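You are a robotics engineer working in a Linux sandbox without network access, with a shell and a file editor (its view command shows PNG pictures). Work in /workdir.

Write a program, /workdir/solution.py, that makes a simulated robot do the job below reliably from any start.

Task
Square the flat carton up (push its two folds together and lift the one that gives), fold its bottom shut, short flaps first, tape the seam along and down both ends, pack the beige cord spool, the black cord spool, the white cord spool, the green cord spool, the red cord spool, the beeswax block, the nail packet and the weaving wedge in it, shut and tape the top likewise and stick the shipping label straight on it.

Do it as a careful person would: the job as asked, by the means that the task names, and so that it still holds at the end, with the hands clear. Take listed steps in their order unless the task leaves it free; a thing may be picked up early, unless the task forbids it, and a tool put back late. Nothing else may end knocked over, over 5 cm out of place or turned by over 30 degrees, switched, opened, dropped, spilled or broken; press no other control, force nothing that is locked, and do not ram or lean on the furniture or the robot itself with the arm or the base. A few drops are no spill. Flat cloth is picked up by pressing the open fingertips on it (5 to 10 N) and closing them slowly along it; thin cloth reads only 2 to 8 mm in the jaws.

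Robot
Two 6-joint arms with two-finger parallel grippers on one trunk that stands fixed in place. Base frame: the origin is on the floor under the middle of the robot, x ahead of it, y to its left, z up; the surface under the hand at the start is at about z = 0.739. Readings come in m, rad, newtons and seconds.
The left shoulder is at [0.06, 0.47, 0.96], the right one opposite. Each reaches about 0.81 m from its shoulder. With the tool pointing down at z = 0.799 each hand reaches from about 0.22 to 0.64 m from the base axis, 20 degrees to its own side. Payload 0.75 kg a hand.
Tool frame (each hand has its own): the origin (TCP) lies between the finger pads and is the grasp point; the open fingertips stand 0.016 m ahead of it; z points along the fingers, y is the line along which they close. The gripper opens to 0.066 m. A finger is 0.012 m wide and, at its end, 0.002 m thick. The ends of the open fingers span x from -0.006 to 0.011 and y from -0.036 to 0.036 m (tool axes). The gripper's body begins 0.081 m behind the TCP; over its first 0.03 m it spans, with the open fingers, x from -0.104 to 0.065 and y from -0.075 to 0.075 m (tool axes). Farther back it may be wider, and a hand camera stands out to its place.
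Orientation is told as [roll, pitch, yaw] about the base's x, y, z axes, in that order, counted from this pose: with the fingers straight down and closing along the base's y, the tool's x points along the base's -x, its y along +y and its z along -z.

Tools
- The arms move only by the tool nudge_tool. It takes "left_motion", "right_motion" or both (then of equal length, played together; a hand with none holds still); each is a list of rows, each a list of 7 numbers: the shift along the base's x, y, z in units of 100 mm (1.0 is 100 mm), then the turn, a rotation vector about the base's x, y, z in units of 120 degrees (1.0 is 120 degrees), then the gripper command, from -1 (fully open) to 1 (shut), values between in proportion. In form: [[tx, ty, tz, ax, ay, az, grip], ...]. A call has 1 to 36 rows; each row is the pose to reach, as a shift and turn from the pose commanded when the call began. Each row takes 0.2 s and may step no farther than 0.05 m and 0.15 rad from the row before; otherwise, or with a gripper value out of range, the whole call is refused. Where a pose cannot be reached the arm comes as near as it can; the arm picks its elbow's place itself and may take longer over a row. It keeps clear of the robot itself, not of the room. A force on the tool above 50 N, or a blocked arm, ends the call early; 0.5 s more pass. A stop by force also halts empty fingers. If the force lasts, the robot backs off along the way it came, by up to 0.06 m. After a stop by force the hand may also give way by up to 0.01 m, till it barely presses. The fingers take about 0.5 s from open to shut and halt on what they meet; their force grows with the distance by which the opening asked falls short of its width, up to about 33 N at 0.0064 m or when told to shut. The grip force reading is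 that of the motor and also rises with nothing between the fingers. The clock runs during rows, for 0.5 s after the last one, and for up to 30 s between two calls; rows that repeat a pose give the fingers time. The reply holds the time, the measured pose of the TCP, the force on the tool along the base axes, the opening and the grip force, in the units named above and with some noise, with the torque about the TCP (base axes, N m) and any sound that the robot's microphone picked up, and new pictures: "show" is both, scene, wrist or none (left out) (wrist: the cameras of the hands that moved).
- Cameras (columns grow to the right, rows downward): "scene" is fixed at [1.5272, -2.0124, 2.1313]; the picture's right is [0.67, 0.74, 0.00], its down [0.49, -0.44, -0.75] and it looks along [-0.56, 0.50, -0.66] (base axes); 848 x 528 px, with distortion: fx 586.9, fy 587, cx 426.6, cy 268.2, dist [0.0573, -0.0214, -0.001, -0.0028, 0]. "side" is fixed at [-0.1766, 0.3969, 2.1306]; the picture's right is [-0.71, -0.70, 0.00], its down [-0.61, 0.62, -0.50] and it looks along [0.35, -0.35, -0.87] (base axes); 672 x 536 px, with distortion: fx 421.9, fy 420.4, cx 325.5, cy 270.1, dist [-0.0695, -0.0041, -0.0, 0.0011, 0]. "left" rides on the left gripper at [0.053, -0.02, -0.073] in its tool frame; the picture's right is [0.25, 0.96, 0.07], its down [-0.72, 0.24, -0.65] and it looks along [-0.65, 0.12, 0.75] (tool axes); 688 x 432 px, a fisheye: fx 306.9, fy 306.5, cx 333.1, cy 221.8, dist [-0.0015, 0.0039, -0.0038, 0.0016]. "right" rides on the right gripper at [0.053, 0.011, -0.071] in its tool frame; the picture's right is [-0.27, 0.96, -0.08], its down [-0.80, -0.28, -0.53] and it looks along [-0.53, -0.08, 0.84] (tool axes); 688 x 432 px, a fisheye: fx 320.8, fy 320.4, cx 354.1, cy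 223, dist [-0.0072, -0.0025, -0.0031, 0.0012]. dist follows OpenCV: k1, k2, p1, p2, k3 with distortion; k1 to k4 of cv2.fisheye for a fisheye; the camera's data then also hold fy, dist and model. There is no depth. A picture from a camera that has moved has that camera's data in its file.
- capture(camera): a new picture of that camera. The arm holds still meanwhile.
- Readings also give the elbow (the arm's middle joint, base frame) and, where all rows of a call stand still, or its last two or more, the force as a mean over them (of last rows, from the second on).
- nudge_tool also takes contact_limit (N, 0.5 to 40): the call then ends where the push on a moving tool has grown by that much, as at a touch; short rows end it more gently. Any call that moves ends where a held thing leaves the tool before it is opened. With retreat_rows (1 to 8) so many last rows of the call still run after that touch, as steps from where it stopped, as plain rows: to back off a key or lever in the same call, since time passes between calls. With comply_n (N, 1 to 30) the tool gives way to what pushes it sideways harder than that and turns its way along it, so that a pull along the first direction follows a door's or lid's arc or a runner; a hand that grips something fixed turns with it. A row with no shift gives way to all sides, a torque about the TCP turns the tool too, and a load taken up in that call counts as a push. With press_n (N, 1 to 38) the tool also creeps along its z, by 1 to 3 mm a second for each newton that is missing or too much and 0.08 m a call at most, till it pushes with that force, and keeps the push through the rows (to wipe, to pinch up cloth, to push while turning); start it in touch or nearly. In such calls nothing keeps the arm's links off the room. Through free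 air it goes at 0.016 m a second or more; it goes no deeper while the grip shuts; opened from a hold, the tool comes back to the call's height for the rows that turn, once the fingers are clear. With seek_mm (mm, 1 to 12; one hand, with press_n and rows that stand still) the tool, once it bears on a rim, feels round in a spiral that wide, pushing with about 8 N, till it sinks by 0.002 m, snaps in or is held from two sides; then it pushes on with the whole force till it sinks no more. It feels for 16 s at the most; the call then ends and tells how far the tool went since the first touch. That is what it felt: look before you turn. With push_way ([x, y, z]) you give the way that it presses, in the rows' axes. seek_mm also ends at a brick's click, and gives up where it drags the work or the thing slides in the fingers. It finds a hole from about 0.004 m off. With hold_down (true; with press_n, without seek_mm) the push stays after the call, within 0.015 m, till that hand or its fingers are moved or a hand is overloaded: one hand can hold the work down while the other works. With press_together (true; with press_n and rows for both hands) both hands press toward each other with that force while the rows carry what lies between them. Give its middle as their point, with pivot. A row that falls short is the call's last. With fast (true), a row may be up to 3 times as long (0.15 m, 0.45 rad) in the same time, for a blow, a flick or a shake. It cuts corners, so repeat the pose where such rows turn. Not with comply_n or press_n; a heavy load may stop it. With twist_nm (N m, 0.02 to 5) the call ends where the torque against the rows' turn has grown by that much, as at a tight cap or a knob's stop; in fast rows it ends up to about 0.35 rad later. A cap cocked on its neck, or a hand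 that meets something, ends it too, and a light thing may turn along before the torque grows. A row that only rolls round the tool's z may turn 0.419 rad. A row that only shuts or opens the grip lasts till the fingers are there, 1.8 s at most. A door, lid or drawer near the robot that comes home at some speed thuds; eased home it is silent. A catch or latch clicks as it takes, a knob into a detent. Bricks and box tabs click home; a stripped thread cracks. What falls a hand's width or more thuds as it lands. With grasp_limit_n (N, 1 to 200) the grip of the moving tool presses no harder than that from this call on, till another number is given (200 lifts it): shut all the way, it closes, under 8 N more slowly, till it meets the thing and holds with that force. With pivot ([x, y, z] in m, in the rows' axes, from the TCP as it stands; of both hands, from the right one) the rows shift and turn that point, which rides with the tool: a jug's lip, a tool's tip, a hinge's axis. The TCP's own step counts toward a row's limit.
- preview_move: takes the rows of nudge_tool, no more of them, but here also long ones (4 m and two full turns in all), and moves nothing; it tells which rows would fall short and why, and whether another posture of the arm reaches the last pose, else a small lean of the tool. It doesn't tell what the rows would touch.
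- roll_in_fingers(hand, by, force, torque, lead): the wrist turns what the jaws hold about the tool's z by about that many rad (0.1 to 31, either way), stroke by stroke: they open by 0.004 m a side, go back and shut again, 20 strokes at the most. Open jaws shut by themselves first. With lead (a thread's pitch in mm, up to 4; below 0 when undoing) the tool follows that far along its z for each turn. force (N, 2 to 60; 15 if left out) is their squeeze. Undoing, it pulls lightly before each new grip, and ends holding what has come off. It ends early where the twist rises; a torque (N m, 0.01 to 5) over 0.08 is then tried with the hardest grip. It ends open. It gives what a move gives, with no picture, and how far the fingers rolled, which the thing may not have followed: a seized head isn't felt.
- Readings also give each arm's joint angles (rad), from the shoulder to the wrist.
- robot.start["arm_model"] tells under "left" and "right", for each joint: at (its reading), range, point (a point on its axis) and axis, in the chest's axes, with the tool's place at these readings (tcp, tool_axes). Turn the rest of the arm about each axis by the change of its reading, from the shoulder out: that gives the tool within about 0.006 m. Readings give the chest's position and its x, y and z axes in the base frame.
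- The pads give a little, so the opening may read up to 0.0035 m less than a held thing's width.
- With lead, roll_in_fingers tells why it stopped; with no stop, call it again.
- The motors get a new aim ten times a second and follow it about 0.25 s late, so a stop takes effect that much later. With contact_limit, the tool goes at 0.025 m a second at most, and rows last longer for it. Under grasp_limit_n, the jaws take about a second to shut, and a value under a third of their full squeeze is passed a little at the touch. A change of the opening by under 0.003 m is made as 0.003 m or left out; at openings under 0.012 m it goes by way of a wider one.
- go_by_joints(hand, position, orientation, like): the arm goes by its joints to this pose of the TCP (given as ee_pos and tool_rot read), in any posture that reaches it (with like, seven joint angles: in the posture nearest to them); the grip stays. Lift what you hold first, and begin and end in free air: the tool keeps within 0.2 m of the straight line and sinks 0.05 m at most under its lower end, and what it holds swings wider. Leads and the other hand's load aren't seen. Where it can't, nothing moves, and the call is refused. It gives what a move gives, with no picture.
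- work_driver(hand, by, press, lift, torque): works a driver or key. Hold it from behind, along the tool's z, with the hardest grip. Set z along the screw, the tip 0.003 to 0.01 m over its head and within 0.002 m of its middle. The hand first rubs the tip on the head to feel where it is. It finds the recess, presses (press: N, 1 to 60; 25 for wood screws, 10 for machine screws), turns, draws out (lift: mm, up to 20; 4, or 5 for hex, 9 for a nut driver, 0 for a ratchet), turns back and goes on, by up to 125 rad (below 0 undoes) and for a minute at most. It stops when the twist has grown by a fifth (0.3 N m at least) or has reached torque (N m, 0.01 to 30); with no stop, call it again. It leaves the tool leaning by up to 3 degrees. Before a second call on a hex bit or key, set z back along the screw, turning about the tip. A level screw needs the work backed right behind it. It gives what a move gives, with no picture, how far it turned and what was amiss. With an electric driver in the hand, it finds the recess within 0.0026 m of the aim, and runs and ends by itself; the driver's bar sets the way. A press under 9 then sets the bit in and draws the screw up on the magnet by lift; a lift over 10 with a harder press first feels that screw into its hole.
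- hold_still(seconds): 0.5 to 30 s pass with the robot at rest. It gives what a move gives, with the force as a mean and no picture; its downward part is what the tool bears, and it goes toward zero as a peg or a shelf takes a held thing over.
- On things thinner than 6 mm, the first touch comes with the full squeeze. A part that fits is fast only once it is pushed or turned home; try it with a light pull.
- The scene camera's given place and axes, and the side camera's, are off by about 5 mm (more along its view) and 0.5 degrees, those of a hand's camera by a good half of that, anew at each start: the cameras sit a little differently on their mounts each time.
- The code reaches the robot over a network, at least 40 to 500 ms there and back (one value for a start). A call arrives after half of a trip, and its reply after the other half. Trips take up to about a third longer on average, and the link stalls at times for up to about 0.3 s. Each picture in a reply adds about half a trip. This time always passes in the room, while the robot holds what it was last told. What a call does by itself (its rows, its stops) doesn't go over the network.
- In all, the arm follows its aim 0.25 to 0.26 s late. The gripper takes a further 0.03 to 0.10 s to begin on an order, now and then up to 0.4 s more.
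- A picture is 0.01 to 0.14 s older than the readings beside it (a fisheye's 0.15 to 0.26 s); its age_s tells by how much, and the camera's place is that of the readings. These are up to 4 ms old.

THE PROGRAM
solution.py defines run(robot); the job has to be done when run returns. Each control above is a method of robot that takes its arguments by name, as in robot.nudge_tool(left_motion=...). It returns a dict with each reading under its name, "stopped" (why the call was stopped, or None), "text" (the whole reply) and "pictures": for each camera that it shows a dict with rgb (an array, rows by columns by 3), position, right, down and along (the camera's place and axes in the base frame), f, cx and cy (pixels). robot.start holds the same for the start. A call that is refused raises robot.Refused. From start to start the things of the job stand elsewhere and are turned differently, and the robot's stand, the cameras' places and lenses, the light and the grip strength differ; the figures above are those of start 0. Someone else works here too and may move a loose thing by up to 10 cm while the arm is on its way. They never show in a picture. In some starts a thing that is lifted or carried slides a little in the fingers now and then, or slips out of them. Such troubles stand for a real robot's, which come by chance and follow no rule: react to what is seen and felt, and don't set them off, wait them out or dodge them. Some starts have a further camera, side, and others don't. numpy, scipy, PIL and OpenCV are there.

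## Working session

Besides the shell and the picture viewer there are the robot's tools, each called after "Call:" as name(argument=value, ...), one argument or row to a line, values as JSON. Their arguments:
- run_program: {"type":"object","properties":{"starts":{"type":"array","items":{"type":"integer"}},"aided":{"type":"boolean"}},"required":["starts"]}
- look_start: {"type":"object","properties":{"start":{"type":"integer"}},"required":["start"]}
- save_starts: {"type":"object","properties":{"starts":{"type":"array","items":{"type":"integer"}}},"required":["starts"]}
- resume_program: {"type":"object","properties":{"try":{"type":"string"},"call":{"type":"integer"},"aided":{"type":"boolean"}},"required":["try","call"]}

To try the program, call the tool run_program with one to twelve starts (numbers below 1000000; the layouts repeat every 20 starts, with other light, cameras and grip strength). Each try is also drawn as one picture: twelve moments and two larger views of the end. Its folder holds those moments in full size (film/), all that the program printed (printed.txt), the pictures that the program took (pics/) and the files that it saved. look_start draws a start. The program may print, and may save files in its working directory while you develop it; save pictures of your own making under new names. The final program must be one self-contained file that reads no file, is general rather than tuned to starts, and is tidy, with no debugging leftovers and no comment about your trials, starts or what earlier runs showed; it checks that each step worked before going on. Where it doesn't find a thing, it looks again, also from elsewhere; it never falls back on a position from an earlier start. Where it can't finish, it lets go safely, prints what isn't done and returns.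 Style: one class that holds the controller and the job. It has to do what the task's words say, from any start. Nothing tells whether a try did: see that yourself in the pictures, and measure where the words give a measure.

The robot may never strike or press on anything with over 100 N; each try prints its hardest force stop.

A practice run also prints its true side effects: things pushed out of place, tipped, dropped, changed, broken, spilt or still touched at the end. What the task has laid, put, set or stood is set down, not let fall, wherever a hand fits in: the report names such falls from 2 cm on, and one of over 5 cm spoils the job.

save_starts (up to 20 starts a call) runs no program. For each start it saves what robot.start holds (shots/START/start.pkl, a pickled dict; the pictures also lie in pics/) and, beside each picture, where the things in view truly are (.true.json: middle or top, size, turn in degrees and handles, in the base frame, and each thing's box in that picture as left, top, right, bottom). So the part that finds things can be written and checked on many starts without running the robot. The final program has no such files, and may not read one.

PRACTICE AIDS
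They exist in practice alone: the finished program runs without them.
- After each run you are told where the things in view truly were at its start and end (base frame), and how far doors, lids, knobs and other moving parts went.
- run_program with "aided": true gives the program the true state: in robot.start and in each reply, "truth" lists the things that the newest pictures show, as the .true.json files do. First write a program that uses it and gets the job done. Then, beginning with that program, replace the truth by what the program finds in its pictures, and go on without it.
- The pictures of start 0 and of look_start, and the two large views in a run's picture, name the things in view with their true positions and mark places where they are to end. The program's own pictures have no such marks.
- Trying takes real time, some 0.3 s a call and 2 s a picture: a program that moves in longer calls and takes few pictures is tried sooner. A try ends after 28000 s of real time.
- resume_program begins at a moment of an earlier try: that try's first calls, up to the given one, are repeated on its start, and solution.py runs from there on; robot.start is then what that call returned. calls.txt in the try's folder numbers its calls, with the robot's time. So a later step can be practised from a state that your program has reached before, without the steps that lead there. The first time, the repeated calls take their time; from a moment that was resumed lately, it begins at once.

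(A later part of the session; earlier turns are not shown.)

```bash
cd /workdir && ls dev dev/src && wc -l dev/src/*
```

```text
dev:
base0.py
base1.py
base2.py
base3.py
cal1.pkl
cal1.py
cal2.py
cal3.py
calib.pkl
calib2.pkl
cam0.py
design.py
design2.py
dry.py
dry3.py
e1.py
e10.py
e11.py
e12.py
e13.py
e14.py
e15.py
e16.py
e17.py
e18.py
e19.py
e2.py
e20.py
e21.py
e22.py
e23.py
e3.py
e4.py
e5.py
e6.py
e7.py
e8.py
e9.py
f1.py
f10.py
f11.py
f12.py
f13.py
f14.py
f15.py
f16.py
f17.py
f18.py
f2.py
f3.py
f4.py
f5.py
f6.py
f7.py
f8.py
f9.py
fm.sh
fr.py
g0.py
g1.py
g2.py
hull.py
k.py
kin0.py
l.sh
layouts.py
mark_air.pkl
mark_down.pkl
mark_flap0.pkl
mark_gun.pkl
mark_held.pkl
mark_short0.pkl
mark_shut0.pkl
mark_sq90.pkl
mark_stand.pkl
mark_stand0.pkl
mark_stand11.pkl
mark_stand3.pkl
mark_tape1.pkl
mark_up0.pkl
mark_up11.pkl
mk.sh
mk3.sh
mkobs.py
mont.py
obs.pkl
off.py
old
pm.py
sc.sh
sim.py
slots.py
src
st.py
t1.py
t2.py
t3.py
t4.py
tops.py
unwrap.py
v.py
vv.py

dev/src:
00_head.py
10_arm.py
20_vision.py
30_open.py
40_flaps.py
50_turn.py
60_tape.py
70_pack.py
  219 dev/src/00_head.py
  203 dev/src/10_arm.py
  135 dev/src/20_vision.py
  103 dev/src/30_open.py
   52 dev/src/40_flaps.py
   39 dev/src/50_turn.py
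   73 dev/src/60_tape.py
   56 dev/src/70_pack.py
  880 total
```

```bash
cd /workdir && cat dev/src/00_head.py dev/src/10_arm.py
```

```text
"""Square up a flat carton, tape its bottom, pack it, tape its top and label it."""
from collections import namedtuple
from contextlib import suppress
from itertools import product

import cv2
import numpy as np
from scipy.interpolate import interp1d
from scipy.spatial.transform import Rotation

X, Y, Z = np.eye(3)
DOWN = np.diag([-1.0, 1.0, -1.0])
HANDS = ("left", "right")
SIDE = {"left": 1, "right": -1}

# The arms: link lengths, the upper arm's crank, and the joints' stiffness, sag and friction lag.
JOINTS = [0, 1, 3, 4, 5, 6]
UPPER_ARM, FOREARM, HAND, CRANK = 0.306, 0.3, 0.2, 0.1958
STIFFNESS = np.array([78, 230, 280, 56, 130, 30.0])
SAG = np.array([0, 0.0155, 0.0087, 0, 0, 0])
LAG = np.array([0.0026, 0.012, 0.008, 0.004, 0.0055, 0.003])
OPEN = 0.066
TIP, PAD = np.array([0.003, 0, 0.015]), np.array([0.003, 0, 0.008])
FINGER = np.array([[x, y, z] for xs, ys, z in (((-0.002, 0.008), (0, 0.003), 0.015), ((-0.03, 0.026), (0.008, 0.04), -0.05),
                                               ((-0.035, 0.026), (0.006, 0.05), -0.085)) for x in xs for y in ys])
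BODY = np.array([*product((-0.035, 0.02), np.linspace(-0.075, 0.075, 7), (-0.081, -0.11)),
                 *((x, y, z) for x, z in ((0.04, -0.068), (0.066, -0.068), (-0.104, -0.096)) for y in (-0.035, 0, 0.03))])

# Joint angles, the same for either arm, from which the hand's camera looks at the things.
GRID, HUES = 0.002, np.array([[1, 0, -1], [0, 0.6, 0], [0.8, -1.6, 0.8]]).T
PARK = (0, -0.3, 1.9, 0, 1.3, 0)
CARTON_LOOKS = [(1.63, 0.85, 0.61, -0.66, 1.8, 1.69), (0.69, 0.86, 0.61, 0.43, 1.59, 1.48), (1.08, 0.81, 0.66, -0.33, 1.56, -1.35),
                (1.57, 0.82, 0.93, -0.97, 1.62, -1.33), (0.36, 0.25, 1.78, 0.76, 0.99, -1.6), (0.08, 0.01, 2.22, 1.13, 1.18, -0.35),
                (1.42, 0.04, 2.22, 1.7, -0.72, 1.99), (0.39, 0.11, 2.06, -1.91, -0.74, -1.19)]
TOOL_LOOKS = [(0.8, 0.6, 1.1, -0.8, 1.5, -1.4), (0.3, 0.3, 1.3, 0, 1.3, 0.3), (0.2, 0, 1.8, 0, 1.3, 0.2), (0.1, -0.2, 2, 0, 1.5, 0.1)]
GOODS_LOOKS = [(-0.7, -0.2, 2, 0.5, 1.2, -2.3), (0.6, 0.4, 1.2, -0.7, 1.4, -2.5), (0.3, -0.1, 1.8, 0, 1.45, 0.3),
               (0.3, -0.4, 2, 0.4, 1.4, 1.7), (-0.1, 0.2, 1.3, 0.6, 1.7, 1.3), (-0.1, -0.1, 1.6, 0.5, 1.3, 2.4)]
BOX_LOOKS = [(0.08, -0.2, 2.2, 1.13, 1.18, -0.35)]
TOOL_AREA, GOODS_AREA = ((0.25, 0.78), (-0.6, -0.16)), ((0.24, 0.73), (0.15, 0.62))

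# The carton: half its inner length and width, its board, and its flaps.
HALF_LONG, HALF_SHORT, BOARD, FLAP = 0.12, 0.085, 0.0037, 0.086
WALL, HINGE_STEP = 0.101, 0.0045

# Where the carton is worked on: the lying tube's right edge; then the standing carton's middle and the direction of its seam.
TUBE_PLACE = (0.39, -0.16)
FOLDING_PLACE, TAPING_PLACE, TURNING_PLACE, PACKING_PLACE = ((0.38, -0.02), 118), ((0.39, 0), 145), ((0.38, -0.01), 112), ((0.365, 0.055), 118)

# The tape gun, from the point where it is held: x toward the roller, y the way it is drawn, z along the roller.
ROLLER, ROLLER_RADIUS = np.array([0.183, 0.0375, 0]), 0.012
GUN_NOSE, GUN_LOAD = np.array([0.181, 0.048, 0.03]), (4.5, np.array([0.065, -0.01, 0]))

# Where the goods go: along and across the seam, the good that bears this one, and the hand's lean between the flaps.
SLOTS = {"beige cord spool": (-0.08, -0.039, None, -36), "black cord spool": (-0.08, 0.039, None, -36),
         "white cord spool": (0.086, -0.039, None, 27), "green cord spool": (0.086, 0.039, None, 27),
         "red cord spool": (0.02, 0.04, None, 0), "beeswax block": (-0.035, 0.005, None, -18),
         "nail packet": (0.003, -0.04, None, -7), "weaving wedge": (0.002, -0.041, "nail packet", -7)}

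# A way point: the tool's point `at` comes to `point`, and pushes there with the force `push`.
Step = namedtuple("Step", "point R at gap push", defaults=(TIP, None, 0 * Z))
View = namedtuple("View", "hand q eye axes lens colour")
Thing = namedtuple("Thing", "kind foot azimuth match")

# How things look from above: their size, the size of a patch in the middle, and the colours of both (log ratios to the table's).
Look = namedtuple("Look", "length width height colour patch patch_colour", defaults=(0, (0, 0), 0))
LOOKS = {"spool": Look(0.052, 0.052, 0.043, (0.45, 0.22, -0.25), (0.01, 0.01), (-0.8, -0.9, -1.0)),
         "block": Look(0.06, 0.036, 0.024, (0.25, 0.05, -0.9), (0.042, 0.018), (0.35, 0.35, 0.3)),
         "packet": Look(0.076, 0.045, 0.03, (0.35, 0.18, -0.1), (0.062, 0.032), (0.35, 0.33, 0.3)),
         "wedge": Look(0.091, 0.028, 0.015, (-0.35, -0.65, -0.85)),
         "handle": Look(0.126, 0.025, 0.04, (0.15, -0.8, -0.85)),
         "label": Look(0.114, 0.076, 0.075, (0.5, 0.5, 0.5)),
         "feeder": Look(0.12, 0.12, 0.075), "roll": Look(0.112, 0.112, 0.058)}
ROUND = ("spool", "roll")


class Trouble(Exception):
    """A step of the job did not work."""


def unit(v):
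    v = np.asarray(v, float)
    return v / np.linalg.norm(v, axis=-1, keepdims=True)


def norm(v):
    return np.linalg.norm(v, axis=-1)


def exp_rot(w):
    return cv2.Rodrigues(np.asarray(w, float))[0]


def log_rot(R):
    return Rotation.from_matrix(R).as_rotvec()


def rot(axis, degrees):
    return exp_rot(unit(axis) * np.radians(degrees))


def tool_axes(z, y):
    """Tool axes with the fingers along z, closing as nearly along y as they can."""
    z = unit(z)
    y = unit(y - z * np.dot(y, z))
    return np.stack([np.cross(y, z), y, z], 1)


def heading(azimuth):
    return rot(Z, azimuth) @ X


def pointing(azimuth, pitch, roll=0):
    """Tool axes with the fingers toward azimuth and pitch degrees down; with no roll the camera is underneath."""
    return rot(Z, azimuth) @ rot(Y, 90 + pitch) @ rot(Z, roll)


def fingertip(side, gap=OPEN):
    return TIP + side * (gap / 2 + 0.001) * Y


def hand_points(step):
    """Points all over the hand at a step."""
    finger = np.linspace(FINGER[:4], FINGER[4:8], 6).reshape(-1, 3) * [1, 0.7, 1] + step.gap / 2 * Y
    return step.point + (np.r_[finger, finger * [1, -1, 1], BODY] - step.at) @ step.R.T


def clearance(points, things):
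    """How far the nearest of the points stays from the things; below zero if it is inside one."""
    least = 1.0
    for thing in things:
        length, width, height = LOOKS[thing.kind][:3]
        local = np.abs((points - thing.foot) @ rot(Z, thing.azimuth))
        beside = norm(local[:, :2]) - length / 2 if thing.kind in ROUND else (local[:, :2] - [length / 2, width / 2]).max(1)
        least = min(least, np.maximum(beside, local[:, 2] - height - 0.002).min())
    return least


def warmth(colour):
    return (colour[..., 0] - colour[..., 2]) / (colour[..., 0] + colour[..., 2] + 20)


def redness(colour):
    return (colour @ [1, -2, 1]) / (colour.sum(-1) + 30)


def whiteness(colour):
    return colour.min(-1) / 255


def sample(image, pixels):
    """The picture's values between its pixels; NaN outside of it."""
    found = cv2.remap(image, pixels.reshape(-1, pixels.shape[-2], 2).astype(np.float32), None, cv2.INTER_LINEAR,
                      borderValue=[np.nan] * 4)
    return found.reshape(pixels.shape[:-1] + image.shape[2:])


def through_lens(lens, rays):
    """The fisheye's pixels for rays in the camera's axes."""
    radius = norm(rays[..., :2]) + 1e-9
    angle = np.arctan2(radius, rays[..., 2])
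    scale = angle * np.polyval([*lens["dist"][::-1], 1], np.minimum(angle, 1.4) ** 2) / radius
    return rays[..., :2] * scale[..., None] * [lens["f"], lens["fy"]] + [lens["cx"], lens["cy"]]


def template(kind, azimuth):
    """A thing's look on the grid of the views from above, and how much each cell counts."""
    look = LOOKS[kind]
    cells = GRID * np.arange(-40, 41)
    local = np.abs(np.stack(np.meshgrid(cells, cells, indexing="ij"), -1) @ rot(Z, azimuth)[:2, :2])
    body, patch = (norm(local) - size[0] / 2 if kind in ROUND else (local - np.array(size) / 2).max(-1)
                   for size in (look[:2], look.patch))
    picture = np.where(patch[..., None] < 0, look.patch_colour, np.where(body[..., None] < 0, look.colour, -0.15))
    return cv2.GaussianBlur(np.float32(picture @ HUES), (0, 0), 0.8), np.float32(body < 0.01)


def outlines(polygons, count=32):
    """Points round each of the polygons."""
    polygons = np.asarray(polygons, float)
    corner, share = np.divmod((np.arange(count) + 0.5) * polygons.shape[1] / count, 1)
    corner = corner.astype(int)
    return polygons[:, corner - 1] * (1 - share[:, None]) + polygons[:, corner] * share[:, None]


def carton_faces(corner, upper, lower):
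    """Both faces of the walls and flaps about the middle of the upper hinges, by the walls' angle and the flaps' angles."""
    across = HALF_SHORT * heading(corner)
    corners = [HALF_LONG * X - across, HALF_LONG * X + across, across - HALF_LONG * X, -across - HALF_LONG * X]
    faces = []
    for k, (a, b) in enumerate(zip(corners, corners[1:] + corners)):
        along, step = unit(b - a), HINGE_STEP * (k % 2 == 0)
        out = np.array([along[1], -along[0], 0])
        panels = [(a - step * Z, b - step * Z, (2 * step - WALL) * Z, out)]
        for hinge, up, angle in ((-step * Z, Z, upper[k]), ((step - WALL) * Z, -Z, lower[k])):
            cos, sin = np.cos(np.radians(angle)), np.sin(np.radians(angle))
            panels.append((a + hinge + 0.0033 * along, b + hinge - 0.0033 * along, FLAP * (cos * up - sin * out), cos * out + sin * up))
        faces += [np.array([p, q, q + way, p + way]) + depth * normal for p, q, way, normal in panels for depth in (0, BOARD)]
    return outlines(faces)


class Box(namedtuple("Box", "rim azimuth")):
    """The standing carton: the middle of its upper hinges, and the direction of its seam."""

    @property
    def s(self):
        return heading(self.azimuth)

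    @property
    def n(self):
        return heading(self.azimuth - 90)

    def point(self, along=0.0, across=0.0, up=0.0):
        return self.rim + along * self.s + across * self.n + up * Z

    def on_flap(self, side, angle, radius, lift=0.004):
        """A point over the flap of the wall that faces `side`, with the flap folded in by `angle`."""
        hinge = self.rim + (HALF_LONG * side - HINGE_STEP * Z if abs(side @ self.s) > 0.5 else HALF_SHORT * side)
        return hinge + rot(np.cross(side, Z), angle) @ (radius * Z + lift * side)


class CartonPacker:
    def __init__(self, robot):
        self.robot = robot
        self.reading = robot.start
        self.set_up_arms(robot.start)

    # ------------------------------------------------------------------ kinematics

    def set_up_arms(self, start):
        model = start["arm_model"]
        self.shoulder = {h: np.array(model[h]["point"][1]) + start["chest position"] for h in HANDS}
        self.range = {h: np.array(model[h]["range"])[JOINTS] for h in HANDS}
        self.offset = {h: np.zeros(6) for h in HANDS}
        self.mount = {h: np.zeros(6) for h in HANDS}
        self.aim = {h: self.joints(h) for h in HANDS}
        self.sent = dict(self.aim)
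        self.trim = {h: np.zeros(6) for h in HANDS}
        self.lead = {h: np.zeros(6) for h in HANDS}
        self.push = {h: 0 * Z for h in HANDS}
        self.at = {h: TIP for h in HANDS}
        self.gap = {h: OPEN for h in HANDS}
        self.load = {h: (0.0, 0 * Z) for h in HANDS}

    def joints(self, hand):
        return np.array(self.reading[hand + "_joint angles"])[JOINTS] + self.offset[hand]

    def chain(self, hand, q):
        """TCP, tool axes, and a point on and the direction of each joint's axis."""
        mirror = -SIDE[hand]
        waist = exp_rot(mirror * q[0] * Z)
        forearm = waist @ exp_rot((q[1] + q[2]) * Y) @ exp_rot(mirror * q[3] * Z)
        R = forearm @ exp_rot(q[4] * Y) @ exp_rot(mirror * q[5] * Z)
        shoulder = self.shoulder[hand]
        elbow = shoulder + UPPER_ARM * waist @ [np.sin(q[1] + CRANK), 0, np.cos(q[1] + CRANK)]
        wrist = elbow + FOREARM * forearm[:, 2]
        axes = [mirror * Z, waist[:, 1], waist[:, 1], mirror * forearm[:, 2], forearm[:, 1], mirror * R[:, 2]]
        return wrist + HAND * R[:, 2], R, np.array([shoulder, shoulder, elbow, wrist, wrist, wrist]), np.array(axes)

    def solve(self, hand, p, R, bend):
        """Joint angles for a pose with the wrist bent the given way, or None."""
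        mirror = -SIDE[hand]
        d = p - HAND * R[:, 2] - self.shoulder[hand]
        span = norm(d)
        if not 0.1 < span < UPPER_ARM + FOREARM - 0.005:
            return None
        turn = np.arctan2(d[1], d[0])
        slope = np.arccos(d[2] / span)
        upper = slope - np.arccos((UPPER_ARM ** 2 + span ** 2 - FOREARM ** 2) / (2 * UPPER_ARM * span))
        fore = slope + np.arccos((FOREARM ** 2 + span ** 2 - UPPER_ARM ** 2) / (2 * FOREARM * span))
        W = (exp_rot(turn * Z) @ exp_rot(fore * Y)).T @ R
        q = np.array([mirror * turn, upper - CRANK, fore - upper + CRANK,
                      mirror * np.arctan2(bend * W[1, 2], bend * W[0, 2]), bend * np.arccos(min(W[2, 2], 1)),
                      mirror * np.arctan2(bend * W[2, 1], -bend * W[2, 0])])
        low, high = self.range[hand].T + self.offset[hand]
        return q if np.all((low + 0.02 < q) & (q < high - 0.02)) else None

    def pose(self, hand):
        return self.chain(hand, self.joints(hand))[:2]

    def here(self, hand, shift=0 * Z, **changes):
        """The step that the hand was last sent to, shifted."""
        p, R = self.chain(hand, self.aim[hand])[:2]
        return Step(p + R @ self.at[hand] + shift, R, self.at[hand])._replace(**changes)

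    def nearest(self, hand, p, R, q):
        """The joint angles for a pose that lie nearest to q."""
        found = [x for x in (self.solve(hand, p, R, bend) for bend in (1, -1)) if x is not None]
        if not found:
            raise Trouble(f"the {hand} arm cannot reach {np.round(p, 3)}")
        return min(found, key=lambda x: np.abs(x - q).max())

    def line(self, hand, q, step):
        """Joint angles along the straight way from q to a step; past a straight wrist, by the joints."""
        p, R = self.chain(hand, q)[:2]
        start, turn, way = p + R @ step.at, log_rot(step.R @ R.T), [q]
        for k in np.linspace(0, 1, self.rows_needed(hand, q, step, 0.1, 0.5) + 1)[1:]:
            turned = exp_rot(k * turn) @ R
            way.append(self.nearest(hand, start + k * (step.point - start) - turned @ step.at, turned, way[-1]))
        way, end = np.array(way), self.nearest(hand, step.point - step.R @ step.at, step.R, q)
        if np.abs(way[:, 4]).min() < 0.2 and np.abs(end - q)[3:].max() < 1.8:
            return np.array([q, end])
        if np.abs(np.diff(way, axis=0)).max() > 0.8:
            raise Trouble(f"the {hand} wrist cannot follow the way to {np.round(step.point, 3)}")
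        return way

    def rows_needed(self, hand, q, step, speed, spin):
        p, R = self.chain(hand, q)[:2]
        return int(max(norm(step.point - p - R @ step.at) / (0.2 * speed), norm(step.point - step.R @ step.at - p) / 0.03,
                       norm(log_rot(step.R @ R.T)) / (0.2 * spin)) + 1)

    def posture(self, hand, steps):
        """Joint angles for the first step from which the arm follows all the others with the least travel."""
        found = []
        for bend in (1, -1):
            way = [self.aim[hand], self.solve(hand, steps[0].point - steps[0].R @ steps[0].at, steps[0].R, bend)]
            if way[1] is None:
                continue
            try:
                for step in steps[1:]:
                    way.extend(self.line(hand, way[-1], step))
            except Trouble:
                continue
            found.append((np.abs(np.diff(way[1:], axis=0)).sum() + 0.5 * np.abs(way[1] - way[0]).sum(), way[1]))
        if not found:
            raise Trouble(f"the {hand} arm has no posture for the way from {np.round(steps[0].point, 3)}")
        return min(found, key=lambda choice: choice[0])[1]

    # ------------------------------------------------------------------ motion

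    def command(self, hand, q):
        """The pose to ask for, so that the soft joints come to q against friction, load and push."""
        p, R, points, axes = self.chain(hand, q)
        weight, centre = self.load[hand]
        torque = np.cross(axes, p + R @ self.at[hand] - points) @ self.push[hand]
        torque += np.cross(axes, p + R @ centre - points)[:, 2] * weight
        self.lead[hand] = np.clip(self.lead[hand] + 3 * (q - self.aim[hand]), -LAG, LAG)
        self.aim[hand] = q
        self.sent[hand] = np.clip(q - self.offset[hand] + self.trim[hand] + self.lead[hand] - SAG + torque / STIFFNESS,
                                  *self.range[hand].T)
        return self.chain(hand, self.sent[hand])[:2]

    def play(self, ways, **options):
        """Play rows of (joint angles, gap, push, point of push) for one hand or both."""
        for first in range(0, max(map(len, ways.values())), 36):
            motions = {}
            for hand, way in ways.items():
                p0, R0 = self.chain(hand, self.sent[hand])[:2]
                rows = motions[hand + "_motion"] = []
                for q, self.gap[hand], self.push[hand], self.at[hand] in way[first:first + 36]:
                    p, R = self.command(hand, q)
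                    rows.append([*(p - p0) * 10, *log_rot(R @ R0.T) / np.radians(120), 1 - 2 * self.gap[hand] / OPEN])
            self.reading = self.robot.nudge_tool(**motions, **options)
            if self.reading["stopped"] or "out of reach" in self.reading["text"]:
                for hand in ways:
                    self.aim[hand], self.trim[hand], self.push[hand] = self.joints(hand), np.zeros(6), 0 * Z
                    self.sent[hand] = self.aim[hand] - self.offset[hand]
                raise Trouble(self.reading["stopped"] or "a move fell short")

    def move(self, left=None, right=None, speed=0.05, spin=0.5, hold=0, **options):
        """Straight moves through steps; the hands reach steps of the same number together."""
        steps = {h: s if isinstance(s, list) else [s] for h, s in zip(HANDS, (left, right)) if s is not None}
        ways = {h: [(self.aim[h], self.gap[h], self.push[h], self.at[h])] for h in steps}
        for k in range(max(map(len, steps.values()))):
            goals = {h: s[min(k, len(s) - 1)] for h, s in steps.items()}
            lines = {h: self.line(h, ways[h][-1][0], s) for h, s in goals.items()}
            rows = int(max(max(self.rows_needed(h, lines[h][0], s, speed, spin), norm(s.push - ways[h][-1][2]) / 3 + 1,
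                               np.abs(np.diff(lines[h], axis=0)).sum(0).max() / 0.2 + 1) for h, s in goals.items()))
            for hand, step in goals.items():
                _, gap, push, _ = ways[hand][-1]
                along = interp1d(np.linspace(0, 1, len(lines[hand])), lines[hand], axis=0)
                ways[hand] += [(along(k), gap if step.gap is None else step.gap, push + k * (step.push - push), step.at)
                               for k in np.linspace(0, 1, rows + 1)[1:]]
        self.play({h: way[1:] + way[-1:] * hold for h, way in ways.items()}, **options)

    def hop(self, hand, q):
        """One move by the joints, after which the commanded pose is known exactly."""
        self.trim[hand], self.push[hand] = np.zeros(6), 0 * Z
        p, R = self.command(hand, q)
        self.reading = self.robot.go_by_joints(hand=hand, position=list(p), like=list(np.insert(self.sent[hand], 2, 0)),
                                               orientation=list(Rotation.from_matrix(R @ DOWN).as_euler("xyz")))

    def swing(self, hand, q, pace=1.0):
        """Move all joints evenly to q."""
        start = self.aim[hand]
        self.trim[hand] = np.zeros(6)
        poses = [self.chain(hand, start + k * (q - start)) for k in np.linspace(0, 1, 11)]
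        rows = int(10 / pace * max(max(norm(a[0] - b[0]) / 0.035, norm(log_rot(a[1] @ b[1].T)) / 0.11)
                                   for a, b in zip(poses, poses[1:])) + 1)
        self.play({hand: [(start + k / rows * (q - start), self.gap[hand], 0 * Z, self.at[hand]) for k in range(1, rows + 1)]})

    def ready(self, hand, steps, pace=1.0):
        """Swing through free air to the first of the steps."""
        self.at[hand] = steps[0].at
        if steps[0].gap is not None:
            self.gap[hand] = steps[0].gap
        self.swing(hand, self.posture(hand, steps), pace)

    def ready_both(self, pairs):
        for k, hand in enumerate(HANDS):
            self.ready(hand, [pair[k] for pair in pairs])

    def both(self, pairs, **options):
        self.move(left=[pair[0] for pair in pairs], right=[pair[1] for pair in pairs], **options)

    def settle(self, *hands, within=0.0015):
        """Take out what friction has left between the aim and the joints."""
        for _ in range(4):
            off = [h for h in hands if norm(self.miss(h)) > within]
            if not off:
                return
            for hand in off:
                self.trim[hand] = self.trim[hand] + np.clip(self.aim[hand] - self.joints(hand), -0.03, 0.03)
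            self.play({h: [(self.aim[h], self.gap[h], self.push[h], self.at[h])] * 2 for h in off})

    def miss(self, hand):
        """How far the hand's working point is from where it was sent."""
        p, R = self.pose(hand)
        return p + R @ self.at[hand] - self.here(hand).point

    def grip(self, hand, gap, hold=3, **options):
        self.play({hand: [(self.aim[hand], gap, self.push[hand], self.at[hand])] * hold}, **options)
        return self.reading[hand + "_finger_gap"]
```

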